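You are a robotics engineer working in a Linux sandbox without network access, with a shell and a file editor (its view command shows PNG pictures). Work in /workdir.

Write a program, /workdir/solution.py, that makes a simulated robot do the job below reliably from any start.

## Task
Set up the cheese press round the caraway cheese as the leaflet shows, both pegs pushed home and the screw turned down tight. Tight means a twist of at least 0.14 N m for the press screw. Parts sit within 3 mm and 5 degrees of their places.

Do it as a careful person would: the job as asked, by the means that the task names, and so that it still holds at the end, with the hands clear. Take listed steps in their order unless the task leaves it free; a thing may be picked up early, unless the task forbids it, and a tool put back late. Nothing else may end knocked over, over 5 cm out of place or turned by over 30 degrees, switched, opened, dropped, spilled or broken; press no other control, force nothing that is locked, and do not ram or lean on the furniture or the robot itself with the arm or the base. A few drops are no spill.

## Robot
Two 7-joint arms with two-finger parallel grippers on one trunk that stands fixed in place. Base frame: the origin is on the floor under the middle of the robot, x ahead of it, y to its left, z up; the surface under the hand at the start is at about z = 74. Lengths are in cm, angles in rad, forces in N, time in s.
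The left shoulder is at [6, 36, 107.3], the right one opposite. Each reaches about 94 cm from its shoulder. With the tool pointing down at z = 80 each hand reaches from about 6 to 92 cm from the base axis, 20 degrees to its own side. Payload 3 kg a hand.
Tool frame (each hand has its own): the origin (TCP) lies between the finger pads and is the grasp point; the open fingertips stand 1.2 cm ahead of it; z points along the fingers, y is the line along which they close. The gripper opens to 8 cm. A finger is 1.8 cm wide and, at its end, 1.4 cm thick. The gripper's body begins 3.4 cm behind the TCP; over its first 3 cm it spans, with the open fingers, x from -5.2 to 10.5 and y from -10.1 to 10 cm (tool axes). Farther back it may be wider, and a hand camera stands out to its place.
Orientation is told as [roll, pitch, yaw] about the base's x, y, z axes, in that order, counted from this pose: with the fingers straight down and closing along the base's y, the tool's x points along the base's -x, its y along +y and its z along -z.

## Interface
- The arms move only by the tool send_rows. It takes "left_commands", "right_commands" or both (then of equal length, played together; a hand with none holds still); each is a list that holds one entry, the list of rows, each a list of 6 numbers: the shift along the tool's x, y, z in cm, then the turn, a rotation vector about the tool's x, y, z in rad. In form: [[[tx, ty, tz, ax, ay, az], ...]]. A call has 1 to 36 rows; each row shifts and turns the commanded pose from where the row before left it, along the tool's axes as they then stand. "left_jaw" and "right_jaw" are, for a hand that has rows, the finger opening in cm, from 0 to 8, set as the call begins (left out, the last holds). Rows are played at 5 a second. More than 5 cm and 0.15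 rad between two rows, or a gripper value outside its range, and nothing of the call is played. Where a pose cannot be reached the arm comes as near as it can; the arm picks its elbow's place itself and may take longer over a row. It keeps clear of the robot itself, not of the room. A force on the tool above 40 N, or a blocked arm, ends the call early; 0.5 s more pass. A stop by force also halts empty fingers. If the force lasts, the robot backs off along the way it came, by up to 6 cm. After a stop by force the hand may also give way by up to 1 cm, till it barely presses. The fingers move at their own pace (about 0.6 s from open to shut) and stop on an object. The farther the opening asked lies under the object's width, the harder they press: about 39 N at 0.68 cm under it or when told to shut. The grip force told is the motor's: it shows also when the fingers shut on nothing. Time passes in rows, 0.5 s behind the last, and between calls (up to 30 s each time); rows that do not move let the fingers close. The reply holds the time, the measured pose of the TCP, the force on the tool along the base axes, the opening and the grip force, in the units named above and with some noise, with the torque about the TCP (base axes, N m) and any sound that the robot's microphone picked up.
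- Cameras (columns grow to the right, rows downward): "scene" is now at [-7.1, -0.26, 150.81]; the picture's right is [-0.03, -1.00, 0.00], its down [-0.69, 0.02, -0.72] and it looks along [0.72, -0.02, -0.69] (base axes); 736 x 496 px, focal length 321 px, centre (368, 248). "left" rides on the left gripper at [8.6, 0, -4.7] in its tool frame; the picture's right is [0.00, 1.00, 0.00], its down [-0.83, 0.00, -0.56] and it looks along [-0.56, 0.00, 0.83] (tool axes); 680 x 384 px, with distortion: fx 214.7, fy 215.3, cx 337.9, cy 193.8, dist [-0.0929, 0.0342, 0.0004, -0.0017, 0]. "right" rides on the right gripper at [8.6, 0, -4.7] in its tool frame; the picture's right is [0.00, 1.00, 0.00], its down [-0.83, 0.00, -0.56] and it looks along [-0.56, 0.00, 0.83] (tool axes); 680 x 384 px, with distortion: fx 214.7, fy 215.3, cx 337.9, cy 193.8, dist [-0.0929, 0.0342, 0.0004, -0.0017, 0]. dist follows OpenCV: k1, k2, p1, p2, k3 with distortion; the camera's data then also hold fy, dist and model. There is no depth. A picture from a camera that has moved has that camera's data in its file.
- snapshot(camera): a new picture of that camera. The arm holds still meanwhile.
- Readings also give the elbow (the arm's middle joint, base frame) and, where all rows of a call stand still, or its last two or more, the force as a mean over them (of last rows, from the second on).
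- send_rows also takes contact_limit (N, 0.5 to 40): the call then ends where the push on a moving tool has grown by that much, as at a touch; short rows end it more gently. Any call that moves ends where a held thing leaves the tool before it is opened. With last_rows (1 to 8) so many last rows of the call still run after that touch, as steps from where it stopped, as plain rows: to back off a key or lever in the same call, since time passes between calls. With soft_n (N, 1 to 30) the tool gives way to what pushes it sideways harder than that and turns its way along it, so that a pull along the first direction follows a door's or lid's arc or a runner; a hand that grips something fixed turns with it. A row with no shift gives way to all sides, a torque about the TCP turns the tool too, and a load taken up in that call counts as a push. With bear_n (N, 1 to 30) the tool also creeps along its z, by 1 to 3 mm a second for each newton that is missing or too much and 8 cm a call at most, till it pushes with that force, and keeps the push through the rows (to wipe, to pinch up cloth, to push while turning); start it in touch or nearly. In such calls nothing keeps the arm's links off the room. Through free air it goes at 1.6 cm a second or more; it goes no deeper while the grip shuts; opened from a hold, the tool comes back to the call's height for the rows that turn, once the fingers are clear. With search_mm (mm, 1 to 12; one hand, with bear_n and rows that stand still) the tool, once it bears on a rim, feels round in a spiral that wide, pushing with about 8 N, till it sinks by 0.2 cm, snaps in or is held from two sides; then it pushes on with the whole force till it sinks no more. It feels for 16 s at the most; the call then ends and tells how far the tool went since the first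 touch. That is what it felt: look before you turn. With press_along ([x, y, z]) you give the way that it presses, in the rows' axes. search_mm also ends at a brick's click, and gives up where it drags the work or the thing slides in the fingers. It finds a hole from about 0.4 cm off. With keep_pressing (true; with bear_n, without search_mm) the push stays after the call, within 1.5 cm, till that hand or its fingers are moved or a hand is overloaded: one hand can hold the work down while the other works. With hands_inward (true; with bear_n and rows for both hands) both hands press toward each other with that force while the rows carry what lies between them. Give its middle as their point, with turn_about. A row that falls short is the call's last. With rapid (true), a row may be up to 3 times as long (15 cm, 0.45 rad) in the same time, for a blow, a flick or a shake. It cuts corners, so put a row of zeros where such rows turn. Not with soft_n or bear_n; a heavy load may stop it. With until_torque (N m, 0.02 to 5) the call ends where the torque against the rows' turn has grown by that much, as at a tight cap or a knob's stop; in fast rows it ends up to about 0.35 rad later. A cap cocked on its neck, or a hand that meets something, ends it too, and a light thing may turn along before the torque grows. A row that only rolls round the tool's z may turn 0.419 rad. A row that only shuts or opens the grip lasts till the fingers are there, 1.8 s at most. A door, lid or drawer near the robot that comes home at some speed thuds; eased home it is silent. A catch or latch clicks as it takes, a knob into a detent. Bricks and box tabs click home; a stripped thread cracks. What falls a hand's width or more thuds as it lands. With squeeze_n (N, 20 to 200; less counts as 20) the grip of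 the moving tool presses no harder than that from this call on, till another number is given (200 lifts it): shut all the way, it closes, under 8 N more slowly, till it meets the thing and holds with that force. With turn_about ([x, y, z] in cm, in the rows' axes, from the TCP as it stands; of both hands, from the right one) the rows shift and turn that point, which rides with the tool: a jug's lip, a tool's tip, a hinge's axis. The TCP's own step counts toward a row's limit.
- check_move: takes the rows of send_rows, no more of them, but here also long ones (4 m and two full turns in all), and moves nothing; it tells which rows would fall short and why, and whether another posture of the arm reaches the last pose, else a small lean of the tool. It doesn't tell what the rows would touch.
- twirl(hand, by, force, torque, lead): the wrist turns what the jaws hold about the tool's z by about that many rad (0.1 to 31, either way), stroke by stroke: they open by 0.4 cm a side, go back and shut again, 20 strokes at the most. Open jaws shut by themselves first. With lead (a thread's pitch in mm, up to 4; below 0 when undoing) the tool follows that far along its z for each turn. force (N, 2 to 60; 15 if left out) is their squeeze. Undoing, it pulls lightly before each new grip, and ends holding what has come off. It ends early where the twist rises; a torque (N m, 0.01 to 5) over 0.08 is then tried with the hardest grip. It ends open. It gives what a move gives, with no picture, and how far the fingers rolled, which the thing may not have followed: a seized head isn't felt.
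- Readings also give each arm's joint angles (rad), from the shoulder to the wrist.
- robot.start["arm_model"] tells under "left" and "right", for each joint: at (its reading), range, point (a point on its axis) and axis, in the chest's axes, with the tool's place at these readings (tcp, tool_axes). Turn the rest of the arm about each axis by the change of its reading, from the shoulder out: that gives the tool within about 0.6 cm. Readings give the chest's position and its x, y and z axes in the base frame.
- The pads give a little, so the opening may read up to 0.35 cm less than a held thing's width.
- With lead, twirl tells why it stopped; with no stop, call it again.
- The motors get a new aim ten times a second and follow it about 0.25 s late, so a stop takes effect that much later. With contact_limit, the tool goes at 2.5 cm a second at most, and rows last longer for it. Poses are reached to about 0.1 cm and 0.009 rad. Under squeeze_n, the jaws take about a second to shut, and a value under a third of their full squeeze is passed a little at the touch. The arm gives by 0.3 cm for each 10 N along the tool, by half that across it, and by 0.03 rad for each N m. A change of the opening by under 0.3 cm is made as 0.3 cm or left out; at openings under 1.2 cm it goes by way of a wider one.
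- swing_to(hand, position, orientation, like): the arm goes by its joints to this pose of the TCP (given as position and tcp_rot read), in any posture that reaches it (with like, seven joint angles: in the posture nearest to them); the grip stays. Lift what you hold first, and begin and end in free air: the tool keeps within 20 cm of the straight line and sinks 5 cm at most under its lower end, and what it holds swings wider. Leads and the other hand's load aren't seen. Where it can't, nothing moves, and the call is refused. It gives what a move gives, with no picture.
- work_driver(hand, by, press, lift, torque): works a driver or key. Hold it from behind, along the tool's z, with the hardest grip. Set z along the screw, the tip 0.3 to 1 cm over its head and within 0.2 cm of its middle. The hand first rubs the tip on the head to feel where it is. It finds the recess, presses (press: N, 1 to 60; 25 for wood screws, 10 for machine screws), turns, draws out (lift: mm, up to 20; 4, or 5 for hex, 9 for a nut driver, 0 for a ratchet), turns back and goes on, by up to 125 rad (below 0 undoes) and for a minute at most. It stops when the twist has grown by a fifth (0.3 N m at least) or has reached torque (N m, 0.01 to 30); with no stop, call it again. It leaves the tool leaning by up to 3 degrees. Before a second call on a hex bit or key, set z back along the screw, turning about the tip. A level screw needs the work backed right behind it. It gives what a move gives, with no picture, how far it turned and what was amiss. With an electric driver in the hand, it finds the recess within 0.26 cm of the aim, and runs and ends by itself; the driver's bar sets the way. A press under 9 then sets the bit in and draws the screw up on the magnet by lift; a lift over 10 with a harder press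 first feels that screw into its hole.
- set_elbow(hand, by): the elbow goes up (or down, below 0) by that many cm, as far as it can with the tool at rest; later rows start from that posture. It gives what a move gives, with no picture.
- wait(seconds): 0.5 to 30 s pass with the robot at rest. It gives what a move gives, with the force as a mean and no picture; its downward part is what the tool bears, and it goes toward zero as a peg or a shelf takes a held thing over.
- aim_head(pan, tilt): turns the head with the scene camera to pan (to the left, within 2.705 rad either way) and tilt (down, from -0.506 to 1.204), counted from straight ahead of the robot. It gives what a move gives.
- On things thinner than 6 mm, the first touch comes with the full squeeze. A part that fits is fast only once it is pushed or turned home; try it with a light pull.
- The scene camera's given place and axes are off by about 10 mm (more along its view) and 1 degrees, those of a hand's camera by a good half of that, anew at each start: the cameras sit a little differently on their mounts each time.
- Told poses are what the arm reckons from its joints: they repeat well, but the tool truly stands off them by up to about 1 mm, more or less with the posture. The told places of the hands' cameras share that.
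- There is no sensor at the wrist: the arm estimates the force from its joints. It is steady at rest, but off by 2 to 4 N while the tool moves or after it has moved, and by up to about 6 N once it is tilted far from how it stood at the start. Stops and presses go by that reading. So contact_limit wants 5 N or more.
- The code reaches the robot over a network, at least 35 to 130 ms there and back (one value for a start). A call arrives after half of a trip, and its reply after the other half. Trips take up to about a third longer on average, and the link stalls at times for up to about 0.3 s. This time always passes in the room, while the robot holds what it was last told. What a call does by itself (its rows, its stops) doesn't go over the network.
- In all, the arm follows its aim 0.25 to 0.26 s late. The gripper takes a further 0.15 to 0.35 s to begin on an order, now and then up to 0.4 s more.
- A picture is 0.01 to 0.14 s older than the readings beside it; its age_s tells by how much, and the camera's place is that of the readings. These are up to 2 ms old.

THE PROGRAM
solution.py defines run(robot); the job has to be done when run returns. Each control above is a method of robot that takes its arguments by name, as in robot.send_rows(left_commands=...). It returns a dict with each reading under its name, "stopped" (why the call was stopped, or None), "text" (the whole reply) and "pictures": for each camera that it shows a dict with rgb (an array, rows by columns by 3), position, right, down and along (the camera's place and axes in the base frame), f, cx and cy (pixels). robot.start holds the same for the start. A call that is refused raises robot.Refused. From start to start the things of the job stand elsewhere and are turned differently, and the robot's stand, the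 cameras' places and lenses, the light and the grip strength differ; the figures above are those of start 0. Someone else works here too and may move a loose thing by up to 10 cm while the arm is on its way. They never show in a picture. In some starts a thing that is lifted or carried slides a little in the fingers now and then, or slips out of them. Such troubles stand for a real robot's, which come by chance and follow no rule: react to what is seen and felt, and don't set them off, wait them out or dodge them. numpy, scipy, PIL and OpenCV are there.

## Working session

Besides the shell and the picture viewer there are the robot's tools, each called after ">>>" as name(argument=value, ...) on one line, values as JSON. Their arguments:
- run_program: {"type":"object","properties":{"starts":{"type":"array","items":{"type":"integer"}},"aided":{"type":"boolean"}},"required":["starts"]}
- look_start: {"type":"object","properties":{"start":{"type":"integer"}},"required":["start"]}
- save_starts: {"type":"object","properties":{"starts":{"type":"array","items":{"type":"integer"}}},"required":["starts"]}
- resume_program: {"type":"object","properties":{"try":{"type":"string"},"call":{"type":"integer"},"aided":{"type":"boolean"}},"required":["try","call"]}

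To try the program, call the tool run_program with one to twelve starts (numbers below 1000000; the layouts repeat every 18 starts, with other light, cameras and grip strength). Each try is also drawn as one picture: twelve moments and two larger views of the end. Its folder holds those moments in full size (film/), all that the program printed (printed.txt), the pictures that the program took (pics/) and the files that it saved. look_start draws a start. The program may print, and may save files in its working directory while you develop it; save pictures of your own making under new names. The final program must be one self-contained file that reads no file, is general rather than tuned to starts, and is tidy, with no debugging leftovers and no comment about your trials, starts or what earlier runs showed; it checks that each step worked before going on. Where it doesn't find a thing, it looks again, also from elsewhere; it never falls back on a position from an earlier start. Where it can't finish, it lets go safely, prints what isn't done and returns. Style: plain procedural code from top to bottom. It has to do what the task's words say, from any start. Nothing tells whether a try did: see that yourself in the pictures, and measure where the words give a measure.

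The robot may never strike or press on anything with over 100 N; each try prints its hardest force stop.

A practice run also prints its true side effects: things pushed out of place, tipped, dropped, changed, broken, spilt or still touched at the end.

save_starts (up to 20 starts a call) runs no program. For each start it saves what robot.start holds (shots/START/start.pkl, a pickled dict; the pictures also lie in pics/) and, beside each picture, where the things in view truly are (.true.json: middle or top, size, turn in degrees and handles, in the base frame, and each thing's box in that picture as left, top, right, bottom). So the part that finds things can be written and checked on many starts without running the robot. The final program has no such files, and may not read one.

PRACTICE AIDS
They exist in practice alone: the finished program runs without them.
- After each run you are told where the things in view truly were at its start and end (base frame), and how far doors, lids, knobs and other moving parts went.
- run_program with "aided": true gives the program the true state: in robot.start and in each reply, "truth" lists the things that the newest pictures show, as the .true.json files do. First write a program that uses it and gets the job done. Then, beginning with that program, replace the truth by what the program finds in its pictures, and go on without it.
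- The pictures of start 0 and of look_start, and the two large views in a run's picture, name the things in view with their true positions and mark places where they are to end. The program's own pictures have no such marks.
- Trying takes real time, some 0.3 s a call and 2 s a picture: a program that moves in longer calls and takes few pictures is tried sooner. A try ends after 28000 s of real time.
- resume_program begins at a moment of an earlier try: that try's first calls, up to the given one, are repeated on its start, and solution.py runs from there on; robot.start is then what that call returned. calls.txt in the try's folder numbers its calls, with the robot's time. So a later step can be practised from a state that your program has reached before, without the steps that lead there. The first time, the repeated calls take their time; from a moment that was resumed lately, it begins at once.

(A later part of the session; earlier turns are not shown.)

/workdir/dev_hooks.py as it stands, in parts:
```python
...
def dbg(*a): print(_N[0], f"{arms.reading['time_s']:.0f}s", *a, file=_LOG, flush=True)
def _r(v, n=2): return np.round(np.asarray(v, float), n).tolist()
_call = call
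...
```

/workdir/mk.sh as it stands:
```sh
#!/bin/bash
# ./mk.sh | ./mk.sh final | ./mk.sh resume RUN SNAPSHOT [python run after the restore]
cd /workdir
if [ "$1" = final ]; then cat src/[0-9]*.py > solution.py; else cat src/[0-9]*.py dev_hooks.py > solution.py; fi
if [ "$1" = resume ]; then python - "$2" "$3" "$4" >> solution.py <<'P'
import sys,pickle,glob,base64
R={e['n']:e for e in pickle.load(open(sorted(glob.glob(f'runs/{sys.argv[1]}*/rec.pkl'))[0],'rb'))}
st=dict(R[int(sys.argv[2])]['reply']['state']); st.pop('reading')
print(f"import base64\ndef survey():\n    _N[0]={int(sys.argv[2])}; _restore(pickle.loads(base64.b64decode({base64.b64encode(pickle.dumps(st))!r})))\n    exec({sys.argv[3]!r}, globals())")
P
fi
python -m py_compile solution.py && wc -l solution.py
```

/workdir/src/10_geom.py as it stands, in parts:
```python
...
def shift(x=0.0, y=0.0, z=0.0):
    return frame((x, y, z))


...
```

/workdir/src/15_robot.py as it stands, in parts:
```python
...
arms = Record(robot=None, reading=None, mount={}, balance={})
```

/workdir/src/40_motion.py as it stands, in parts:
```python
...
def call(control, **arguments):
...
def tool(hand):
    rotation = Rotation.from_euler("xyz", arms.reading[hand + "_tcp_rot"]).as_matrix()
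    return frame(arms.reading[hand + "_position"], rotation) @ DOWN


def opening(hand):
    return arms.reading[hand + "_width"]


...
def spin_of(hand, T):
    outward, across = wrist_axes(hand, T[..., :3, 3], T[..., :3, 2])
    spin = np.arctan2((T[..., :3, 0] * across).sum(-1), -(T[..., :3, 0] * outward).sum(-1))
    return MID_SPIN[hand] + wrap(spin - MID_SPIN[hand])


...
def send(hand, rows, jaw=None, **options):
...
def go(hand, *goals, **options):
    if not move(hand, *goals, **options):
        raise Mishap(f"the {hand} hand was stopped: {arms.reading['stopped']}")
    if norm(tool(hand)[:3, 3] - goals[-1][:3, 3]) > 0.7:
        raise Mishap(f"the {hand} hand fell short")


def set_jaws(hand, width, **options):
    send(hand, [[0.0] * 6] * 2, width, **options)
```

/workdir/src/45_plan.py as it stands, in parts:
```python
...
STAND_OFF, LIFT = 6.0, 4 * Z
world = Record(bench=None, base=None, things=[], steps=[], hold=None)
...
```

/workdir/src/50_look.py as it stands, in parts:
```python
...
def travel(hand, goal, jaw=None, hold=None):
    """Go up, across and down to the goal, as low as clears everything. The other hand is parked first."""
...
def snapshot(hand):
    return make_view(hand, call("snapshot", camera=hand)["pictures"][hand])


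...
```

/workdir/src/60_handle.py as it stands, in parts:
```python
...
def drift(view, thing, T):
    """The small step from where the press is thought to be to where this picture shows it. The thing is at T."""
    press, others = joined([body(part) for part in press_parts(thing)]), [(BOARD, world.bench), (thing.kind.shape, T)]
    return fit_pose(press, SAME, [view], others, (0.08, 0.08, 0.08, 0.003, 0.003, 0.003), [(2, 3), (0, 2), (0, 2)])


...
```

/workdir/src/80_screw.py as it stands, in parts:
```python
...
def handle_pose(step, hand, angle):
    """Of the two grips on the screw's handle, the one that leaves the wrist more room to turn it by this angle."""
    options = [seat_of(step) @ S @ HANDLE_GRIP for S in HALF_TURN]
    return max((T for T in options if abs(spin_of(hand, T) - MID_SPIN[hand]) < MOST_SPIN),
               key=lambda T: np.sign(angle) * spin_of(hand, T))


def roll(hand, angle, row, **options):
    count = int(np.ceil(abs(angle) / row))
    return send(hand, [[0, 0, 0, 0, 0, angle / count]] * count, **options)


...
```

```bash
cd /workdir && grep -v 'truth\|drift' runs/019_start12/log.txt | cut -c1-250 | sed 's/0\.\([0-9]\) /.\1 /g'
```

```text
437 804s    stopped: stopped in row 13 (left hand): the torque grew by the amount asked; the commanded pose is 
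439 805s stop cro .2 -.1 12.7 -91 0 | peg -.2 7.9 14.0 -91 90 | peg -.4 -8.2 14.0 -91 90 | pos .2 7.9 9.1 -91 2 | pos .1 -8.1 9.1 -91 0 | scr .2 -.1 13.7 89 0 [0.2, 0.8, 1.4] 1.33 -0.04
441 806s back cro .3 -.1 12.7 -90 0 | peg -.4 7.9 14.0 -89 90 | peg -.1 -8.2 14.0 -89 90 | pos .1 7.9 9.1 -90 0 | pos .2 -8.1 9.1 -90 2 | scr .3 -.1 13.7 91 0 [-1.0, 1.0, 1.4] 1.33 -0.14
444 809s open cro .1 -.1 12.7 -90 0 | peg -.5 8.0 14.0 -90 90 | peg -.6 -8.1 14.0 -90 90 | pos .1 8.0 9.1 -90 0 | pos .1 -8.1 9.1 -90 0 | scr .1 -.1 13.6 90 0 [0.2, 0.6, 0.5] 6.22 -0.14
444 809s  stroke [9.42, 0.9, 0.04]
448 815s    stopped: stopped in row 4 (left hand): the torque grew by the amount asked; the commanded pose is n
450 816s stop cro .2 -.1 12.7 -91 0 | peg -.2 7.9 14.0 -91 90 | peg -.6 -8.1 14.0 -92 90 | pos .2 8.0 9.1 -91 1 | pos .1 -8.1 9.1 -91 0 | scr .2 -.1 13.7 89 0 [-0.6, 0.7, 1.4] 1.33 -0.16
452 818s back cro .2 -.1 12.7 -90 0 | peg -.4 7.9 14.0 -89 90 | peg -.3 -8.1 14.0 -90 90 | pos .1 8.0 9.1 -90 0 | pos .2 -8.1 9.1 -90 1 | scr .2 -.1 13.7 91 0 [-1.2, 0.7, 1.5] 1.33 -0.15
455 821s open cro .1 .0 12.7 -90 0 | peg -.3 8.1 14.0 -90 90 | peg -.5 -8.0 14.0 -91 90 | pos .0 8.0 9.1 -90 0 | pos .1 -8.1 9.1 -90 0 | scr .1 .0 13.6 90 0 [-0.9, 0.4, 0.4] 6.19 -0.01
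455 821s  stroke [8.52, -0.01, -0.09]
459 827s    stopped: stopped in row 4 (left hand): the torque grew by the amount asked; the commanded pose is n
461 828s stop cro .1 -.1 12.7 -92 1 | peg -.1 8.0 14.0 -92 91 | peg -.7 -8.1 14.0 -93 91 | pos .2 8.0 9.1 -91 2 | pos .0 -8.1 9.1 -91 1 | scr .1 -.1 13.7 89 1 [-0.6, 0.5, 1.0] 1.39 0.05
463 830s back cro .2 -.1 12.7 -90 0 | peg -.3 8.0 14.0 -90 90 | peg -.4 -8.1 14.0 -91 90 | pos .1 8.0 9.1 -91 0 | pos .1 -8.1 9.1 -90 0 | scr .2 -.1 13.7 91 0 [-0.9, 0.1, 1.8] 1.39 0.19
466 832s open cro .1 -.1 12.7 -90 0 | peg -.3 8.1 14.0 -90 90 | peg -.4 -8.1 14.0 -91 90 | pos .1 8.0 9.1 -90 0 | pos .1 -8.1 9.1 -90 0 | scr .1 -.1 13.6 91 0 [-0.6, 0.8, 0.8] 6.26 -0.17
466 832s  stroke [8.53, -0.0, 0.06]
470 838s    stopped: stopped in row 4 (left hand): the torque grew by the amount asked; the commanded pose is n
472 839s stop cro .2 -.1 12.7 -92 0 | peg -.8 8.1 14.1 -93 92 | peg -.5 -8.1 14.0 -93 90 | pos .3 8.0 9.1 -91 2 | pos .0 -8.1 9.1 -90 0 | scr .2 -.1 13.7 89 0 [0.0, -0.1, 0.9] 1.33 -0.14
474 841s back cro .1 -.1 12.7 -90 0 | peg -1.1 8.0 14.0 -92 94 | peg -.3 -8.1 14.0 -91 90 | pos .1 8.0 9.1 -90 0 | pos .0 -8.1 9.1 -90 0 | scr .1 -.1 13.6 90 0 [0.2, 0.2, 0.9] 1.33 -0.26
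477 844s open cro .2 -.1 12.7 -90 0 | peg -1.0 8.1 14.0 -92 94 | peg -.3 -8.0 14.0 -91 90 | pos .1 8.0 9.1 -90 0 | pos .1 -8.1 9.1 -90 0 | scr .2 -.1 13.6 90 0 [0.5, 0.4, 0.6] 6.15 -0.3
477 844s  stroke [8.53, 0.02, 0.03]
481 849s    stopped: stopped in row 3 (left hand): the torque grew by the amount asked; the commanded pose is n
483 850s stop cro .2 -.1 12.7 -91 0 | peg -.8 8.1 14.0 -92 93 | peg -1.0 -8.1 14.0 -91 93 | pos .2 8.0 9.1 -91 1 | pos .1 -8.1 9.1 -91 0 | scr .2 -.1 13.7 89 0 [-0.3, 0.7, 0.8] 1.33 -0.14
485 851s back cro .2 -.1 12.7 -89 0 | peg -1.1 8.0 14.0 -91 93 | peg -.8 -8.1 14.0 -89 93 | pos .1 8.0 9.1 -90 0 | pos .1 -8.1 9.1 -90 1 | scr .2 -.1 13.7 91 0 [-0.6, 0.0, 0.4] 1.33 -0.27
488 854s open cro .2 .0 12.7 -90 0 | peg -1.0 8.1 14.0 -93 94 | peg -1.0 -8.0 14.0 -91 94 | pos .1 8.0 9.1 -90 0 | pos .1 -8.1 9.1 -90 0 | scr .2 .0 13.6 90 0 [-0.3, -0.1, -0.4] 6.19 -0.25
488 854s  stroke [8.51, -0.02, 0.05]
492 862s    stopped: stopped in row 7 (left hand): the torque grew by the amount asked; the commanded pose is n
494 863s stop cro .2 -.1 12.8 -93 0 | peg -.4 8.1 14.1 -96 91 | peg -1.5 -8.0 14.1 -95 93 | pos .4 8.0 9.2 -91 4 | pos -.2 -8.1 9.1 -91 2 | scr .2 -.1 13.7 87 0 [-0.6, 0.2, 0.4] 1.33 -0.07
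496 864s back cro .2 .0 12.7 -92 0 | peg -.6 8.1 14.1 -94 92 | peg -1.2 -8.0 14.0 -94 93 | pos .3 8.0 9.1 -90 2 | pos .0 -8.1 9.1 -91 0 | scr .2 .0 13.7 89 0 [-0.1, 0.1, -0.2] 1.33 -0.14
499 867s open cro .1 .0 12.7 -91 0 | peg -.8 8.1 14.0 -94 94 | peg -1.1 -8.0 14.0 -93 94 | pos .1 8.0 9.1 -90 0 | pos .0 -8.0 9.1 -91 0 | scr .1 .0 13.6 89 0 [0.4, 0.3, -0.4] 6.15 -0.08
499 867s  stroke [8.54, 0.05, 0.02]
503 873s    stopped: stopped in row 3 (left hand): the torque grew by the amount asked; the commanded pose is n
505 874s stop cro .2 -.1 12.8 -93 0 | peg -.4 8.0 14.1 -96 91 | peg -1.4 -8.0 14.0 -95 94 | pos .4 7.9 9.2 -91 4 | pos -.1 -8.1 9.1 -92 1 | scr .2 -.1 13.7 87 0 [-0.7, 0.5, 1.2] 1.33 0.09
507 876s back cro .2 -.1 12.7 -92 0 | peg -.6 8.0 14.1 -94 92 | peg -1.2 -8.0 14.0 -93 94 | pos .3 8.0 9.1 -90 2 | pos .0 -8.1 9.1 -92 0 | scr .2 -.1 13.7 89 0 [-0.5, 0.7, 0.6] 1.33 -0.39
510 878s open cro .1 -.1 12.7 -91 0 | peg -.8 8.0 14.0 -94 94 | peg -1.1 -8.1 14.0 -92 94 | pos .1 7.9 9.1 -91 0 | pos .0 -8.0 9.1 -91 0 | scr .1 -.1 13.6 90 0 [-0.2, 0.5, 1.1] 6.22 -0.09
510 878s  stroke [8.48, -0.01, -0.04]
514 884s    stopped: stopped in row 4 (left hand): the torque grew by the amount asked; the commanded pose is n
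516 885s stop cro .2 -.1 12.8 -93 0 | peg -.4 8.0 14.1 -96 91 | peg -1.3 -8.0 14.0 -94 94 | pos .4 7.9 9.2 -91 3 | pos -.1 -8.0 9.1 -92 1 | scr .2 -.1 13.7 87 0 [-0.3, 0.5, 3.9] 1.33 0.1
518 887s back cro .2 -.1 12.7 -91 0 | peg -.7 8.0 14.0 -95 93 | peg -1.1 -8.1 14.0 -92 94 | pos .2 7.9 9.1 -90 1 | pos .0 -8.0 9.1 -91 0 | scr .2 -.1 13.7 89 0 [-0.6, 0.7, 1.4] 1.33 -0.14
521 890s open cro .1 -.1 12.7 -91 0 | peg -.8 7.9 14.0 -94 94 | peg -1.1 -8.1 14.0 -92 94 | pos .2 7.9 9.1 -90 0 | pos .0 -8.1 9.1 -91 0 | scr .1 -.1 13.6 90 0 [0.2, 0.1, 1.2] 6.15 -0.18
521 890s  stroke [8.49, -0.01, 0.11]
522 893s tight False
528 902s    stopped: stopped in row 4 (left hand): the torque grew by the amount asked; the commanded pose is n
530 903s stop cro .2 -.2 12.7 -91 0 | peg -.8 7.9 14.0 -94 93 | peg -1.0 -8.2 14.0 -92 93 | pos .2 7.9 9.1 -90 0 | pos .0 -8.1 9.1 -91 0 | scr .2 -.2 13.6 91 0 [0.3, -0.3, 1.4] 1.33 -0.05
532 905s back cro .2 -.2 12.8 -93 0 | peg -.5 7.9 14.1 -95 92 | peg -1.2 -8.1 14.1 -93 93 | pos .3 7.9 9.2 -91 3 | pos -.1 -8.1 9.1 -91 1 | scr .2 -.2 13.7 89 0 [0.4, -0.4, 4.2] 1.33 0.09
535 907s open cro .1 -.1 12.7 -90 0 | peg -1.1 7.9 14.0 -93 94 | peg -.8 -8.1 14.0 -88 90 | pos .1 7.9 9.1 -91 0 | pos .1 -8.1 9.1 -90 0 | scr .1 -.1 13.6 92 0 [0.8, -0.2, 1.2] 6.15 -0.06
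535 907s  stroke [-0.9, -0.02, -0.15]
543 926s open cro .2 -.2 12.7 -90 0 | peg -1.0 7.8 14.0 -92 94 | peg -.5 -8.2 14.0 -87 90 | pos .2 7.9 9.1 -90 0 | pos .1 -8.1 9.1 -90 0 | scr .2 -.2 13.7 139 0 [1.0, 0.9, 0.1] 6.19 -0.1
543 926s  stroke [-0.88, -0.88, 0.0]
551 950s    stopped: stopped in row 13 (left hand): the torque grew by the amount asked; the commanded pose is 
553 951s stop cro .3 -.3 12.8 -93 0 | peg -.6 7.8 14.1 -94 91 | peg -.7 -8.2 14.0 -90 90 | pos .4 7.8 9.2 -90 4 | pos .0 -8.2 9.1 -90 1 | scr .3 -.3 13.7 88 0 [-1.1, 0.9, 1.7] 1.33 0.02
555 952s back cro .3 -.3 12.7 -91 0 | peg -.8 7.8 14.1 -92 92 | peg -.5 -8.2 14.0 -88 90 | pos .3 7.8 9.1 -90 2 | pos .1 -8.2 9.1 -90 0 | scr .3 -.3 13.7 89 0 [-0.6, 0.6, 1.2] 1.33 -0.25
558 955s open cro .2 -.2 12.7 -90 0 | peg -1.1 7.8 14.0 -92 94 | peg -.5 -8.2 14.0 -87 90 | pos .2 7.8 9.1 -90 0 | pos .1 -8.2 9.1 -90 0 | scr .2 -.2 13.6 90 0 [-0.1, 0.7, 0.7] 6.19 -0.23
558 955s  stroke [9.42, 0.89, 0.22]
562 961s    stopped: stopped in row 3 (left hand): the torque grew by the amount asked; the commanded pose is n
564 962s stop cro .3 -.3 12.8 -92 0 | peg -.6 7.8 14.1 -93 91 | peg -.6 -8.2 14.0 -89 90 | pos .4 7.8 9.2 -90 4 | pos .1 -8.2 9.1 -90 1 | scr .3 -.3 13.7 88 0 [-0.1, 0.0, 2.0] 1.33 -0.06
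566 963s back cro .4 -.3 12.7 -91 0 | peg -.8 7.8 14.1 -92 92 | peg -.4 -8.3 14.0 -87 90 | pos .3 7.8 9.1 -90 2 | pos .2 -8.2 9.1 -91 1 | scr .4 -.3 13.7 90 0 [0.0, 0.0, 1.6] 1.33 -0.29
569 966s open cro .2 -.2 12.7 -90 0 | peg -1.1 7.8 14.0 -92 94 | peg -.4 -8.2 14.0 -87 90 | pos .2 7.8 9.1 -90 0 | pos .1 -8.2 9.1 -91 0 | scr .2 -.2 13.6 90 0 [1.2, -0.4, 1.0] 6.19 -0.21
569 966s  stroke [8.53, -0.0, -0.02]
573 972s    stopped: stopped in row 4 (left hand): the torque grew by the amount asked; the commanded pose is n
575 973s stop cro .3 -.2 12.8 -92 0 | peg -.6 7.8 14.1 -93 91 | peg -.6 -8.2 14.0 -89 90 | pos .4 7.8 9.2 -90 3 | pos .0 -8.2 9.1 -91 0 | scr .3 -.3 13.7 88 0 [0.3, 0.8, 1.9] 1.33 -0.08
577 975s back cro .3 -.3 12.7 -91 0 | peg -.9 7.8 14.0 -92 93 | peg -.3 -8.2 14.0 -87 90 | pos .3 7.8 9.1 -90 1 | pos .1 -8.2 9.1 -91 0 | scr .3 -.3 13.7 90 0 [-0.2, 0.5, 1.3] 1.33 -0.15
580 978s open cro .2 -.2 12.7 -90 0 | peg -1.0 7.8 14.0 -92 94 | peg -.3 -8.2 14.0 -87 90 | pos .2 7.8 9.1 -91 0 | pos .1 -8.1 9.1 -91 0 | scr .2 -.2 13.6 90 0 [0.4, 0.4, 0.7] 6.15 -0.12
580 978s  stroke [8.54, 0.0, -0.05]
584 983s    stopped: stopped in row 3 (left hand): the torque grew by the amount asked; the commanded pose is n
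586 984s stop cro .3 -.2 12.7 -91 0 | peg -.8 7.8 14.0 -92 93 | peg -.4 -8.2 14.0 -87 90 | pos .3 7.8 9.1 -91 1 | pos .1 -8.1 9.1 -91 0 | scr .3 -.2 13.7 89 0 [0.8, 0.9, 1.2] 1.33 -0.12
588 986s back cro .3 -.2 12.7 -89 0 | peg -1.0 7.8 14.0 -91 93 | peg -.1 -8.2 14.0 -85 90 | pos .2 7.8 9.1 -90 0 | pos .2 -8.2 9.1 -90 1 | scr .3 -.2 13.7 91 0 [0.3, 0.1, 0.7] 1.33 -0.15
591 988s open cro .2 -.2 12.7 -90 0 | peg -1.1 7.8 14.0 -91 94 | peg -.3 -8.2 14.0 -86 90 | pos .1 7.8 9.1 -90 0 | pos .1 -8.1 9.1 -90 0 | scr .2 -.2 13.6 91 0 [1.3, -0.4, -0.1] 6.26 -0.22
591 988s  stroke [8.53, -0.02, 0.07]
595 994s    stopped: stopped in row 3 (left hand): the torque grew by the amount asked; the commanded pose is n
597 995s stop cro .3 -.2 12.7 -90 0 | peg -.9 7.8 14.0 -91 93 | peg -.3 -8.2 14.0 -86 90 | pos .2 7.8 9.1 -91 1 | pos .1 -8.2 9.1 -90 0 | scr .3 -.2 13.7 90 0 [0.4, 1.0, 1.2] 1.33 -0.21
599 996s back cro .3 -.3 12.7 -89 0 | peg -1.1 7.7 14.0 -90 93 | peg .0 -8.2 14.0 -85 90 | pos .1 7.8 9.1 -90 0 | pos .3 -8.2 9.1 -90 2 | scr .3 -.3 13.7 92 0 [-0.3, 1.3, 2.9] 1.33 -0.1
602 999s open cro .1 -.2 12.7 -90 0 | peg -1.0 7.8 14.0 -93 94 | peg -.4 -8.2 14.0 -87 90 | pos .1 7.8 9.1 -90 0 | pos .1 -8.1 9.1 -90 0 | scr .1 -.2 13.6 90 0 [0.2, 0.5, 0.3] 6.26 -0.2
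602 999s  stroke [8.56, -0.02, -0.07]
606 1006s    stopped: stopped in row 5 (left hand): the torque grew by the amount asked; the commanded pose is n
608 1007s stop cro .3 -.2 12.8 -92 0 | peg -.6 7.8 14.1 -93 92 | peg -.5 -8.2 14.0 -89 90 | pos .4 7.8 9.2 -91 3 | pos .1 -8.1 9.1 -90 0 | scr .3 -.2 13.7 89 0 [-0.7, 0.6, 0.3] 1.33 -0.13
610 1008s back cro .4 -.2 12.7 -90 0 | peg -.7 7.8 14.0 -92 93 | peg -.2 -8.2 14.0 -88 90 | pos .3 7.8 9.1 -91 1 | pos .2 -8.1 9.1 -90 1 | scr .4 -.2 13.7 90 0 [-1.1, 1.1, 0.6] 1.33 -0.11
613 1011s open cro .2 -.2 12.7 -90 0 | peg -.9 7.9 14.0 -92 94 | peg -.4 -8.1 14.0 -88 90 | pos .2 7.8 9.1 -90 0 | pos .1 -8.1 9.1 -90 0 | scr .2 -.2 13.6 90 0 [-0.4, 1.4, -0.1] 6.19 -0.44
613 1011s  stroke [8.58, 0.03, 0.02]
617 1018s    stopped: stopped in row 4 (left hand): the torque grew by the amount asked; the commanded pose is n
619 1019s stop cro .3 -.2 12.8 -92 0 | peg -.5 7.8 14.1 -93 92 | peg -.5 -8.2 14.0 -90 90 | pos .4 7.8 9.2 -90 3 | pos .1 -8.1 9.1 -91 0 | scr .3 -.2 13.7 88 0 [-0.5, 1.2, 1.4] 1.33 -0.06
621 1020s back cro .3 -.2 12.7 -90 0 | peg -.8 7.8 14.0 -92 93 | peg -.3 -8.2 14.0 -88 90 | pos .2 7.8 9.1 -90 1 | pos .2 -8.1 9.1 -91 1 | scr .3 -.2 13.7 90 0 [0.0, 1.4, 0.7] 1.33 -0.04
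624 1023s open cro .2 -.1 12.7 -90 0 | peg -.9 7.9 14.0 -92 94 | peg -.4 -8.1 14.0 -88 90 | pos .2 7.8 9.1 -90 0 | pos .1 -8.1 9.1 -90 0 | scr .2 -.1 13.6 90 0 [0.7, 1.4, 0.1] 6.22 -0.09
624 1023s  stroke [8.55, 0.01, 0.1]
628 1029s    stopped: stopped in row 4 (left hand): the torque grew by the amount asked; the commanded pose is n
630 1030s stop cro .4 -.2 12.8 -92 0 | peg -.5 7.8 14.1 -92 91 | peg -.4 -8.1 14.0 -90 90 | pos .4 7.8 9.2 -90 3 | pos .1 -8.1 9.1 -91 0 | scr .4 -.2 13.7 89 0 [0.6, 0.2, 1.2] 1.33 -0.16
632 1031s back cro .3 -.2 12.7 -90 0 | peg -.7 7.8 14.1 -91 92 | peg -.3 -8.1 14.0 -88 90 | pos .3 7.8 9.1 -90 1 | pos .2 -8.2 9.1 -90 1 | scr .3 -.2 13.7 90 0 [0.3, 0.9, 0.6] 1.33 -0.26
635 1034s open cro .2 -.2 12.7 -90 0 | peg -.9 7.8 14.0 -91 94 | peg -.3 -8.1 14.0 -89 90 | pos .2 7.8 9.1 -90 0 | pos .1 -8.1 9.1 -90 0 | scr .2 -.2 13.6 90 0 [0.5, 0.5, 1.0] 6.22 -0.13
635 1034s  stroke [8.54, -0.0, -0.1]
636 1038s tight False
642 1046s    stopped: stopped in row 3 (left hand): the torque grew by the amount asked; the commanded pose is n
644 1047s stop cro .2 -.2 12.7 -91 0 | peg -1.0 7.8 14.0 -91 94 | peg -.9 -8.2 14.0 -91 94 | pos .2 7.8 9.1 -90 0 | pos .1 -8.2 9.1 -91 0 | scr .2 -.2 13.6 91 0 [-0.3, 1.0, 1.3] 1.39 -0.26
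646 1049s back cro .2 -.2 12.8 -93 0 | peg -.6 7.8 14.1 -92 92 | peg -1.1 -8.2 14.1 -93 93 | pos .4 7.9 9.2 -92 3 | pos .0 -8.2 9.1 -91 1 | scr .2 -.2 13.7 89 0 [-1.1, 0.5, 3.6] 1.39 -0.01
649 1052s open cro .1 -.1 12.7 -90 0 | peg -1.0 7.9 14.0 -93 94 | peg -1.0 -8.1 14.0 -93 94 | pos .2 7.8 9.1 -90 0 | pos .1 -8.2 9.1 -90 0 | scr .1 -.1 13.6 92 0 [-0.3, 0.8, 1.0] 6.26 -0.08
649 1052s  stroke [-0.9, -0.0, -0.4]
657 1072s open cro .3 -.2 12.7 -90 0 | peg -1.0 7.8 14.0 -92 94 | peg -.8 -8.2 14.0 -92 94 | pos .2 7.8 9.1 -90 0 | pos .2 -8.2 9.1 -90 0 | scr .3 -.2 13.7 140 0 [0.0, 0.6, 0.9] 6.19 -0.12
657 1072s  stroke [-0.9, -0.89, 0.0]
665 1094s    stopped: stopped in row 11 (left hand): the torque grew by the amount asked; the commanded pose is 
667 1095s stop cro .3 -.3 12.7 -91 0 | peg -.8 7.7 14.0 -91 93 | peg -1.0 -8.3 14.0 -92 94 | pos .3 7.8 9.1 -90 1 | pos .1 -8.2 9.1 -90 0 | scr .3 -.3 13.7 89 0 [0.1, 1.2, 1.6] 1.33 -0.22
669 1097s back cro .3 -.3 12.7 -89 0 | peg -1.1 7.7 14.0 -90 94 | peg -.7 -8.3 14.1 -90 93 | pos .2 7.8 9.1 -90 0 | pos .2 -8.2 9.1 -90 1 | scr .3 -.3 13.7 91 0 [-0.2, 1.2, 0.8] 1.33 -0.25
672 1100s open cro .2 -.3 12.7 -90 0 | peg -1.1 7.7 14.0 -90 94 | peg -.8 -8.3 14.0 -91 94 | pos .2 7.8 9.1 -90 0 | pos .2 -8.2 9.1 -90 0 | scr .2 -.3 13.6 91 0 [0.0, 0.4, 1.1] 6.15 -0.01
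672 1100s  stroke [9.42, 0.87, -0.13]
676 1105s    stopped: stopped in row 3 (left hand): the torque grew by the amount asked; the commanded pose is n
678 1106s stop cro .3 -.3 12.7 -91 0 | peg -.9 7.7 14.0 -91 93 | peg -.9 -8.3 14.0 -92 94 | pos .2 7.8 9.1 -90 1 | pos .1 -8.2 9.1 -90 0 | scr .3 -.3 13.7 90 0 [-0.9, 0.9, 0.1] 1.33 -0.15
680 1108s back cro .2 -.3 12.7 -89 0 | peg -1.1 7.7 14.0 -89 94 | peg -.7 -8.3 14.0 -90 93 | pos .1 7.8 9.1 -89 1 | pos .2 -8.2 9.1 -90 1 | scr .2 -.3 13.7 91 0 [-0.7, 0.8, 0.2] 1.33 -0.12
683 1110s open cro .2 -.2 12.7 -90 0 | peg -1.1 7.8 14.0 -90 94 | peg -.8 -8.2 14.0 -91 94 | pos .2 7.8 9.1 -89 0 | pos .1 -8.2 9.1 -90 0 | scr .2 -.2 13.6 91 0 [-0.7, 0.7, 0.0] 6.19 -0.22
683 1110s  stroke [8.55, -0.0, 0.07]
687 1116s    stopped: stopped in row 4 (left hand): the torque grew by the amount asked; the commanded pose is n
689 1117s stop cro .3 -.3 12.7 -91 0 | peg -.8 7.8 14.0 -91 93 | peg -.8 -8.2 14.0 -92 94 | pos .3 7.8 9.1 -90 1 | pos .2 -8.2 9.1 -90 0 | scr .3 -.3 13.7 90 0 [-0.4, 0.3, 0.2] 1.33 -0.1
691 1119s back cro .3 -.3 12.7 -89 0 | peg -1.0 7.7 14.0 -89 93 | peg -.6 -8.3 14.0 -90 93 | pos .2 7.8 9.1 -89 0 | pos .3 -8.2 9.1 -89 1 | scr .3 -.3 13.7 91 0 [-0.9, 0.0, 0.2] 1.33 -0.28
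694 1121s open cro .2 -.2 12.7 -90 0 | peg -1.0 7.8 14.0 -90 94 | peg -.9 -8.2 14.0 -91 94 | pos .2 7.8 9.1 -89 0 | pos .2 -8.2 9.1 -90 0 | scr .2 -.2 13.6 91 0 [-0.4, -0.2, -0.2] 6.19 -0.26
694 1121s  stroke [8.56, 0.0, 0.01]
698 1128s    stopped: stopped in row 6 (left hand): the torque grew by the amount asked; the commanded pose is n
700 1129s stop cro .3 -.3 12.8 -93 1 | peg -.4 7.8 14.1 -92 91 | peg -1.1 -8.2 14.0 -94 94 | pos .5 7.8 9.2 -90 4 | pos .1 -8.2 9.1 -91 1 | scr .3 -.3 13.7 88 1 [-0.2, 0.6, 1.4] 1.33 0.06
702 1131s back cro .4 -.3 12.8 -91 0 | peg -.6 7.8 14.1 -91 92 | peg -.9 -8.2 14.0 -93 94 | pos .4 7.8 9.2 -90 3 | pos .1 -8.2 9.1 -91 0 | scr .4 -.3 13.7 89 0 [0.3, 0.5, 0.3] 1.33 -0.14
705 1134s open cro .2 -.2 12.7 -90 0 | peg -1.0 7.7 14.0 -88 94 | peg -.7 -8.2 14.0 -88 90 | pos .2 7.8 9.1 -90 0 | pos .1 -8.2 9.1 -90 0 | scr .2 -.2 13.6 90 0 [0.4, 0.0, 0.5] 6.15 -0.19
705 1134s  stroke [8.56, 0.04, 0.09]
709 1140s    stopped: stopped in row 4 (left hand): the torque grew by the amount asked; the commanded pose is n
711 1141s stop cro .3 -.3 12.8 -93 0 | peg -.5 7.7 14.1 -89 91 | peg -.9 -8.2 14.0 -91 90 | pos .5 7.8 9.2 -90 4 | pos .0 -8.2 9.1 -91 1 | scr .3 -.3 13.7 87 0 [-1.8, 0.4, 1.6] 1.33 0.06
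713 1143s back cro .3 -.3 12.7 -92 0 | peg -.7 7.7 14.1 -88 92 | peg -.6 -8.2 14.0 -89 90 | pos .4 7.8 9.1 -90 2 | pos .1 -8.2 9.1 -90 0 | scr .3 -.3 13.7 89 0 [-1.3, 0.7, 0.4] 1.33 -0.26
716 1146s open cro .2 -.2 12.7 -90 0 | peg -1.0 7.7 14.0 -88 94 | peg -.6 -8.1 14.0 -89 90 | pos .2 7.8 9.1 -90 0 | pos .1 -8.2 9.1 -91 0 | scr .2 -.2 13.6 90 0 [-0.5, 1.3, 0.0] 6.15 -0.1
716 1146s  stroke [8.52, 0.01, 0.07]
720 1151s    stopped: stopped in row 4 (left hand): the torque grew by the amount asked; the commanded pose is n
722 1152s stop cro .3 -.3 12.8 -93 0 | peg -.6 7.7 14.1 -89 91 | peg -.8 -8.1 14.0 -91 90 | pos .5 7.8 9.2 -90 4 | pos .0 -8.2 9.1 -92 2 | scr .3 -.3 13.7 87 0 [-1.3, 0.6, 1.6] 1.33 0.12
724 1154s back cro .3 -.3 12.7 -92 0 | peg -.7 7.7 14.1 -88 92 | peg -.6 -8.1 14.0 -90 90 | pos .4 7.8 9.1 -90 2 | pos .1 -8.2 9.1 -91 0 | scr .3 -.3 13.7 89 0 [-1.3, 0.7, 0.5] 1.33 -0.1
727 1156s open cro .1 -.2 12.7 -91 0 | peg -1.1 7.7 14.0 -87 94 | peg -.5 -8.1 14.0 -89 90 | pos .2 7.8 9.1 -90 0 | pos .1 -8.1 9.1 -91 0 | scr .1 -.2 13.6 90 0 [-0.4, 0.5, 0.2] 6.19 -0.15
727 1156s  stroke [8.51, 0.0, 0.15]
731 1162s    stopped: stopped in row 4 (left hand): the torque grew by the amount asked; the commanded pose is n
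733 1163s stop cro .3 -.2 12.8 -93 0 | peg -.7 7.7 14.1 -88 91 | peg -.6 -8.1 14.0 -91 90 | pos .4 7.8 9.2 -90 3 | pos .0 -8.2 9.1 -92 1 | scr .3 -.2 13.7 88 0 [-1.1, 0.7, 2.8] 1.33 -0.27
735 1165s back cro .3 -.2 12.7 -91 0 | peg -.9 7.7 14.0 -87 93 | peg -.4 -8.1 14.0 -89 90 | pos .3 7.8 9.1 -90 1 | pos .1 -8.2 9.1 -92 0 | scr .3 -.2 13.7 89 0 [-0.8, 0.8, 1.1] 1.33 -0.29
738 1168s open cro .2 -.2 12.7 -90 0 | peg -1.1 7.8 14.0 -86 94 | peg -.4 -8.1 14.0 -89 90 | pos .2 7.9 9.1 -90 0 | pos .1 -8.2 9.1 -92 0 | scr .2 -.2 13.6 90 0 [-0.8, 0.7, 0.9] 6.19 -0.3
738 1168s  stroke [8.51, -0.02, -0.22]
742 1173s    stopped: stopped in row 3 (left hand): the torque grew by the amount asked; the commanded pose is n
744 1174s stop cro .3 -.2 12.8 -92 0 | peg -.7 7.7 14.1 -87 92 | peg -.5 -8.1 14.0 -91 90 | pos .4 7.8 9.2 -91 3 | pos .1 -8.2 9.1 -92 0 | scr .3 -.2 13.7 88 0 [-0.8, -0.1, 1.3] 1.33 0.03
746 1176s back cro .3 -.3 12.7 -90 0 | peg -1.0 7.7 14.0 -85 93 | peg -.2 -8.2 14.0 -89 90 | pos .2 7.8 9.1 -90 0 | pos .1 -8.2 9.1 -91 1 | scr .3 -.3 13.7 90 0 [-1.3, 0.1, 1.0] 1.33 -0.18
749 1178s open cro .2 -.2 12.7 -90 0 | peg -1.1 7.7 14.0 -85 94 | peg -.2 -8.1 14.0 -90 90 | pos .2 7.8 9.1 -90 0 | pos .1 -8.2 9.1 -91 0 | scr .2 -.2 13.6 90 0 [-0.7, 0.2, 1.0] 6.19 -0.2
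749 1178s  stroke [8.52, -0.02, 0.21]
750 1182s tight False
760 1203s open cro .3 -.3 12.7 -90 0 | peg -1.0 7.7 14.0 -85 94 | peg -.3 -8.2 14.0 -90 90 | pos .2 7.8 9.1 -90 0 | pos .2 -8.2 9.1 -90 0 | scr .3 -.3 13.7 141 0 [0.1, 0.5, 0.6] 6.15 -0.17
760 1203s  stroke [-0.9, -0.9, 0.0]
768 1225s    stopped: stopped in row 13 (left hand): the torque grew by the amount asked; the commanded pose is 
770 1226s stop cro .3 -.3 12.7 -91 0 | peg -.9 7.7 14.0 -86 93 | peg -.5 -8.2 14.0 -91 90 | pos .3 7.8 9.1 -91 1 | pos .2 -8.2 9.1 -90 0 | scr .3 -.3 13.7 89 0 [-0.4, 1.3, 1.0] 1.33 -0.12
772 1228s back cro .3 -.3 12.7 -89 0 | peg -1.1 7.6 14.0 -85 94 | peg -.2 -8.2 14.0 -89 90 | pos .2 7.8 9.1 -90 0 | pos .3 -8.2 9.1 -90 1 | scr .3 -.3 13.7 91 0 [-0.1, 0.7, 0.8] 1.33 -0.27
775 1231s open cro .2 -.3 12.7 -90 0 | peg -1.1 7.7 14.0 -85 94 | peg -.3 -8.2 14.0 -89 90 | pos .2 7.8 9.1 -90 0 | pos .2 -8.2 9.1 -90 0 | scr .2 -.3 13.6 91 0 [0.5, 0.2, 0.2] 6.15 -0.25
775 1231s  stroke [9.42, 0.89, -0.05]
779 1236s    stopped: stopped in row 3 (left hand): the torque grew by the amount asked; the commanded pose is n
781 1238s stop cro .3 -.3 12.7 -91 0 | peg -.8 7.7 14.0 -86 93 | peg -.3 -8.2 14.0 -90 90 | pos .3 7.8 9.1 -90 1 | pos .2 -8.2 9.1 -90 0 | scr .3 -.3 13.7 90 0 [0.8, 0.0, 1.2] 1.33 -0.27
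783 1239s back cro .3 -.3 12.7 -89 0 | peg -1.0 7.6 14.0 -84 93 | peg .0 -8.2 14.0 -89 90 | pos .2 7.8 9.1 -90 0 | pos .3 -8.2 9.1 -90 2 | scr .3 -.3 13.7 91 0 [1.1, 0.0, 0.5] 1.33 -0.25
786 1242s open cro .1 -.3 12.7 -90 0 | peg -1.1 7.7 14.0 -85 94 | peg -.4 -8.2 14.0 -90 90 | pos .1 7.8 9.1 -89 0 | pos .2 -8.2 9.1 -89 0 | scr .1 -.3 13.6 90 0 [1.1, 0.1, 0.0] 6.19 -0.26
786 1242s  stroke [8.53, -0.0, -0.06]
790 1247s    stopped: stopped in row 3 (left hand): the torque grew by the amount asked; the commanded pose is n
792 1248s stop cro .3 -.3 12.7 -91 0 | peg -.8 7.7 14.0 -85 93 | peg -.3 -8.2 14.0 -91 90 | pos .2 7.8 9.1 -90 1 | pos .2 -8.2 9.1 -90 0 | scr .3 -.3 13.7 90 0 [1.0, 0.6, 0.7] 1.33 -0.1
794 1250s back cro .2 -.3 12.7 -89 0 | peg -1.1 7.6 14.0 -84 93 | peg -.1 -8.2 14.0 -89 90 | pos .1 7.8 9.1 -90 0 | pos .3 -8.2 9.1 -90 1 | scr .2 -.3 13.7 91 0 [0.2, 0.5, -0.1] 1.33 -0.22
797 1253s open cro .1 -.3 12.7 -89 0 | peg -1.2 7.6 14.0 -84 94 | peg -.3 -8.2 14.0 -90 90 | pos .1 7.8 9.1 -90 0 | pos .2 -8.2 9.1 -89 0 | scr .1 -.3 13.6 91 0 [0.2, 0.6, -0.2] 6.19 -0.28
797 1253s  stroke [8.53, -0.01, 0.21]
801 1259s    stopped: stopped in row 4 (left hand): the torque grew by the amount asked; the commanded pose is n
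803 1260s stop cro .3 -.3 12.7 -91 0 | peg -.7 7.7 14.0 -85 93 | peg -.4 -8.2 14.0 -92 90 | pos .3 7.8 9.1 -91 2 | pos .2 -8.2 9.1 -90 0 | scr .3 -.3 13.7 89 0 [0.3, 0.0, 0.2] 1.33 0.01
805 1261s back cro .3 -.3 12.7 -90 0 | peg -1.0 7.7 14.0 -85 93 | peg -.1 -8.3 14.0 -90 90 | pos .2 7.8 9.1 -91 0 | pos .3 -8.2 9.1 -90 1 | scr .3 -.3 13.7 91 0 [0.0, 0.9, 0.0] 1.33 -0.23
808 1264s open cro .2 -.3 12.7 -90 0 | peg -1.0 7.7 14.0 -85 94 | peg -.3 -8.2 14.0 -90 90 | pos .1 7.8 9.1 -90 0 | pos .2 -8.2 9.1 -89 0 | scr .2 -.3 13.6 91 0 [0.6, 0.5, -0.1] 6.19 -0.27
808 1264s  stroke [8.55, 0.02, 0.22]
812 1270s    stopped: stopped in row 4 (left hand): the torque grew by the amount asked; the commanded pose is n
814 1271s stop cro .3 -.3 12.8 -92 0 | peg -.6 7.7 14.1 -86 92 | peg -.4 -8.3 14.0 -92 90 | pos .4 7.8 9.2 -91 3 | pos .1 -8.2 9.1 -90 0 | scr .3 -.3 13.7 88 0 [-0.3, 1.4, 1.9] 1.33 -0.08
816 1273s back cro .4 -.3 12.7 -90 0 | peg -.9 7.7 14.0 -85 93 | peg -.1 -8.3 14.0 -90 90 | pos .3 7.8 9.1 -91 1 | pos .2 -8.2 9.1 -90 1 | scr .4 -.3 13.7 90 0 [-1.1, 1.8, 0.8] 1.33 -0.25
819 1276s open cro .3 -.2 12.7 -90 0 | peg -1.0 7.7 14.0 -87 94 | peg -.2 -8.2 14.0 -90 90 | pos .2 7.8 9.1 -90 0 | pos .2 -8.2 9.1 -90 0 | scr .3 -.2 13.6 90 0 [-0.8, 0.9, 0.9] 6.15 -0.31
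819 1276s  stroke [8.52, 0.0, 0.04]
823 1281s    stopped: stopped in row 3 (left hand): the torque grew by the amount asked; the commanded pose is n
825 1282s stop cro .3 -.3 12.7 -91 0 | peg -.7 7.7 14.1 -88 92 | peg -.6 -8.2 14.0 -90 90 | pos .4 7.8 9.1 -90 2 | pos .2 -8.2 9.1 -91 0 | scr .3 -.3 13.7 89 0 [-1.3, 0.6, 1.9] 1.33 -0.13
827 1284s back cro .3 -.3 12.7 -90 0 | peg -.9 7.7 14.0 -86 93 | peg -.4 -8.2 14.0 -88 90 | pos .2 7.8 9.1 -90 0 | pos .3 -8.2 9.1 -90 1 | scr .3 -.3 13.7 91 0 [-1.3, 0.8, 1.3] 1.33 -0.38
830 1286s open cro .2 -.2 12.7 -90 0 | peg -.9 7.7 14.0 -88 94 | peg -.6 -8.2 14.0 -91 94 | pos .2 7.8 9.1 -90 0 | pos .2 -8.2 9.1 -90 0 | scr .2 -.2 13.6 91 0 [-1.1, 0.8, 0.8] 6.15 -0.27
830 1286s  stroke [8.52, -0.01, 0.21]
834 1292s    stopped: stopped in row 3 (left hand): the torque grew by the amount asked; the commanded pose is n
836 1293s stop cro .3 -.3 12.7 -90 0 | peg -.7 7.7 14.0 -88 93 | peg -.6 -8.2 14.0 -91 90 | pos .3 7.8 9.1 -90 1 | pos .2 -8.2 9.1 -90 0 | scr .3 -.3 13.7 90 0 [-1.2, 0.2, 1.3] 1.33 -0.2
838 1295s back cro .3 -.3 12.7 -89 0 | peg -.9 7.7 14.0 -87 93 | peg -.4 -8.2 14.0 -89 90 | pos .2 7.8 9.1 -90 0 | pos .3 -8.2 9.1 -89 1 | scr .3 -.3 13.7 91 0 [-1.7, 0.2, 1.4] 1.33 -0.23
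841 1298s open cro .2 -.2 12.7 -89 0 | peg -.9 7.7 14.0 -89 94 | peg -.8 -8.1 14.0 -93 94 | pos .1 7.8 9.1 -90 0 | pos .2 -8.2 9.1 -90 0 | scr .2 -.2 13.6 91 0 [-1.5, 0.4, 0.1] 6.19 0.01
841 1298s  stroke [8.53, -0.01, -0.11]
845 1303s    stopped: stopped in row 5 (left hand): the torque grew by the amount asked; the commanded pose is n
847 1304s stop cro .3 -.3 12.7 -91 1 | peg -.5 7.7 14.1 -89 92 | peg -.9 -8.2 14.0 -94 94 | pos .4 7.8 9.1 -91 2 | pos .2 -8.2 9.1 -91 0 | scr .3 -.3 13.7 89 1 [-0.1, 0.6, 0.0] 1.33 -0.1
849 1306s back cro .3 -.3 12.7 -90 0 | peg -.8 7.7 14.0 -88 93 | peg -.7 -8.2 14.0 -93 93 | pos .2 7.8 9.1 -91 0 | pos .2 -8.2 9.1 -90 1 | scr .3 -.3 13.7 91 0 [-0.5, 0.8, -0.2] 1.33 -0.23
852 1309s open cro .3 -.2 12.7 -90 0 | peg -.9 7.7 14.0 -89 94 | peg -.9 -8.1 14.0 -94 94 | pos .2 7.8 9.1 -90 0 | pos .2 -8.2 9.1 -90 0 | scr .3 -.2 13.6 91 0 [0.6, 0.3, -0.2] 6.19 -0.23
852 1309s  stroke [8.54, 0.01, -0.01]
853 1312s tight False
863 1334s open cro .3 -.2 12.7 -90 0 | peg -.8 7.7 14.0 -89 94 | peg -.8 -8.1 14.0 -94 94 | pos .2 7.8 9.1 -90 0 | pos .2 -8.2 9.1 -90 0 | scr .3 -.2 13.7 142 0 [0.3, 0.9, 1.2] 6.22 -0.14
863 1334s  stroke [-0.9, -0.9, 0.0]
871 1357s    stopped: stopped in row 15 (left hand): the torque grew by the amount asked; the commanded pose is 
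873 1358s stop cro .4 -.3 12.8 -93 0 | peg -.3 7.7 14.1 -89 91 | peg -1.1 -8.1 14.0 -97 94 | pos .5 7.8 9.2 -90 4 | pos .1 -8.2 9.1 -90 1 | scr .4 -.3 13.7 87 0 [-2.0, 0.5, 1.6] 1.33 0.1
875 1360s back cro .4 -.3 12.8 -91 0 | peg -.5 7.7 14.1 -88 92 | peg -.9 -8.2 14.0 -95 94 | pos .4 7.8 9.1 -90 3 | pos .2 -8.2 9.1 -90 0 | scr .4 -.3 13.7 89 0 [-1.6, 0.6, 0.7] 1.33 -0.14
878 1363s open cro .3 -.3 12.7 -90 0 | peg -.7 7.7 14.0 -88 94 | peg -.9 -8.1 14.0 -94 94 | pos .2 7.8 9.1 -90 0 | pos .2 -8.2 9.1 -90 0 | scr .3 -.3 13.6 90 0 [-0.4, 0.4, 0.2] 6.19 -0.26
878 1363s  stroke [9.42, 0.93, 0.31]
879 1366s tight True
885 1375s    stopped: stopped in row 4 (left hand): the torque grew by the amount asked; the commanded pose is n
887 1376s stop cro .3 -.3 12.7 -90 0 | peg -.8 7.7 14.0 -88 94 | peg -.9 -8.2 14.0 -94 93 | pos .2 7.8 9.1 -90 0 | pos .2 -8.2 9.1 -90 0 | scr .3 -.3 13.6 92 0 [0.1, 1.0, 0.9] 1.33 -0.13
889 1378s back cro .3 -.3 12.8 -92 0 | peg -.5 7.7 14.1 -89 92 | peg -1.1 -8.1 14.1 -96 93 | pos .4 7.8 9.1 -91 3 | pos .1 -8.2 9.1 -91 1 | scr .3 -.3 13.7 89 0 [-0.1, 0.5, 3.0] 1.33 -0.09
892 1381s open cro .2 -.2 12.7 -90 0 | peg -.6 7.8 14.0 -89 94 | peg -.9 -8.1 14.0 -95 94 | pos .2 7.8 9.1 -90 0 | pos .1 -8.2 9.1 -91 0 | scr .2 -.2 13.6 92 0 [-0.8, 0.3, 0.5] 6.15 -0.36
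892 1381s  stroke [-0.9, -0.02, -0.26]
900 1402s open cro .3 -.3 12.7 -90 0 | peg -.7 7.7 14.0 -88 94 | peg -.7 -8.2 14.0 -93 94 | pos .2 7.8 9.1 -90 0 | pos .2 -8.2 9.1 -90 0 | scr .3 -.3 13.7 140 0 [-0.2, 0.5, 0.6] 6.15 -0.13
900 1402s  stroke [-0.88, -0.88, 0.0]
901 1406s RECOVER None
903 1410s end 1376 s real
```

```bash
cd /workdir && cat > /tmp/exp.py <<'E'
def _t():
    r = _call("snapshot", camera="scene")
    B = np.round(world.bench[:3, 3] * [1, 1, 0]) + [0, 0, 75.2]
    T = sorted([t for t in r['truth'] if any(n in t['name'] for n in ('peg', 'bar', 'post', 'screw'))], key=lambda t: (t['name'], -t['centre'][1]))
    return 'bar %d pegs %.1f %d %.1f %d posts %d %d scr %d' % (T[0]['yaw'], T[1]['centre'][0] - B[0], T[1]['yaw'], T[2]['centre'][0] - B[0], T[2]['yaw'], T[3]['tilt'], T[4]['tilt'], T[5]['yaw'])
def _exp():
    step, hand = world.steps[-1], 'left'
    screw = step.thing
    travel(hand, handle_pose(step, hand, 1) @ shift(z=-STAND_OFF), 6.2)
    aim = drift(snapshot(hand), screw, screw.pose)
    go(hand, aim @ handle_pose(step, hand, 1), step=0.5, contact_limit=10)
    set_jaws(hand, 0, squeeze_n=200)
    s0 = spin_of(hand, tool(hand))
    def tq(n=5):
        v = [call('wait', seconds=0.5)[hand + '_wrist_torque'][2] for _ in range(n)]
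        dbg(_r([s0 - spin_of(hand, tool(hand)), np.mean(v), np.std(v), arms.reading[hand + '_force'][2], opening(hand)]), _t()); return np.mean(v)
    tq(8)
    send(hand, [[0, 0, 0.25, 0, 0, 0]] * 4); tq()
    for i in range(4): roll(hand, 0.2, 0.04); tq()
    for i in range(12):
        roll(hand, 0.025, 0.01)
        if tq() > 0.6: break
    for i in range(4): roll(hand, -0.025, 0.01); tq(3)
    send(hand, [[0, 0, -0.1, 0, 0, 0]] * 5); tq(3)
    set_jaws(hand, 3); tq(3)
    go(hand, tool(hand) @ shift(z=-STAND_OFF), step=0.5, contact_limit=10)
    globals()["complete"]=globals()["tighten"]=globals()["travel"]=lambda *a: None
_exp()
E
./mk.sh resume 016 430 "$(cat /tmp/exp.py)"
```

```text
1368 solution.py
```

>>> resume_program(try="016_start12", call=430, aided=true)

```text
start 12: the program ran to its end; ended at 936 s after 149 calls; force stops 0; side effects: none; picture: runs/020_start12/film.png
truly, at the start (base frame, cm): whey cup middle [65.0, -28.0, 76.7], turned -90.0 degrees; drain board middle [56.4, 24.5, 76.6], turned -90.0 degrees; press post middle [73.0, -15.5, 81.7], turned -90.0 degrees; press post middle [73.0, -22.0, 81.7], turned -90.0 degrees; caraway cheese middle [65.0, -18.0, 76.9], turned -90.0 degrees; pressing board middle [73.5, 24.5, 76.6], turned -90.0 degrees; press crossbar middle [66.0, 24.5, 76.9], turned -90.0 degrees; press peg middle [55.5, -16.0, 76.8], turned -90.0 degrees; press peg middle [55.5, -23.0, 76.8], turned -90.0 degrees; press screw middle [73.0, -29.0, 77.8], turned 0.0 degrees; cheese press base middle [61.9, 1.0, 78.2], turned -90.0 degrees; dark work board middle [64.0, 1.0, 75.9], turned -90.0 degrees; cheese press leaflet middle [90.3, -9.1, 87.3], turned -92.0 degrees
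truly, at the end (base frame, cm): whey cup middle [58.2, 1.0, 78.3], turned -104.0 degrees; drain board middle [64.0, 1.0, 81.0], turned -90.0 degrees; press post middle [65.2, 8.9, 84.3], turned -91.0 degrees; press post middle [64.9, -7.1, 84.3], turned -91.0 degrees; caraway cheese middle [65.0, 1.0, 83.3], turned -91.0 degrees; pressing board middle [65.1, 0.9, 85.6], turned -91.0 degrees; press crossbar middle [65.0, 0.9, 87.9], turned -91.0 degrees; press peg middle [64.6, 8.9, 89.2], turned -91.0 degrees; press peg middle [64.4, -7.1, 89.2], turned -91.0 degrees; press screw middle [65.0, 0.9, 88.8], turned 89.0 degrees; cheese press base middle [61.9, 1.0, 78.2], turned -91.0 degrees; dark work board middle [64.0, 1.0, 75.9], turned -90.0 degrees; cheese press leaflet middle [90.3, -9.1, 87.3], turned -92.0 degrees
Not done: screw not tight.
```

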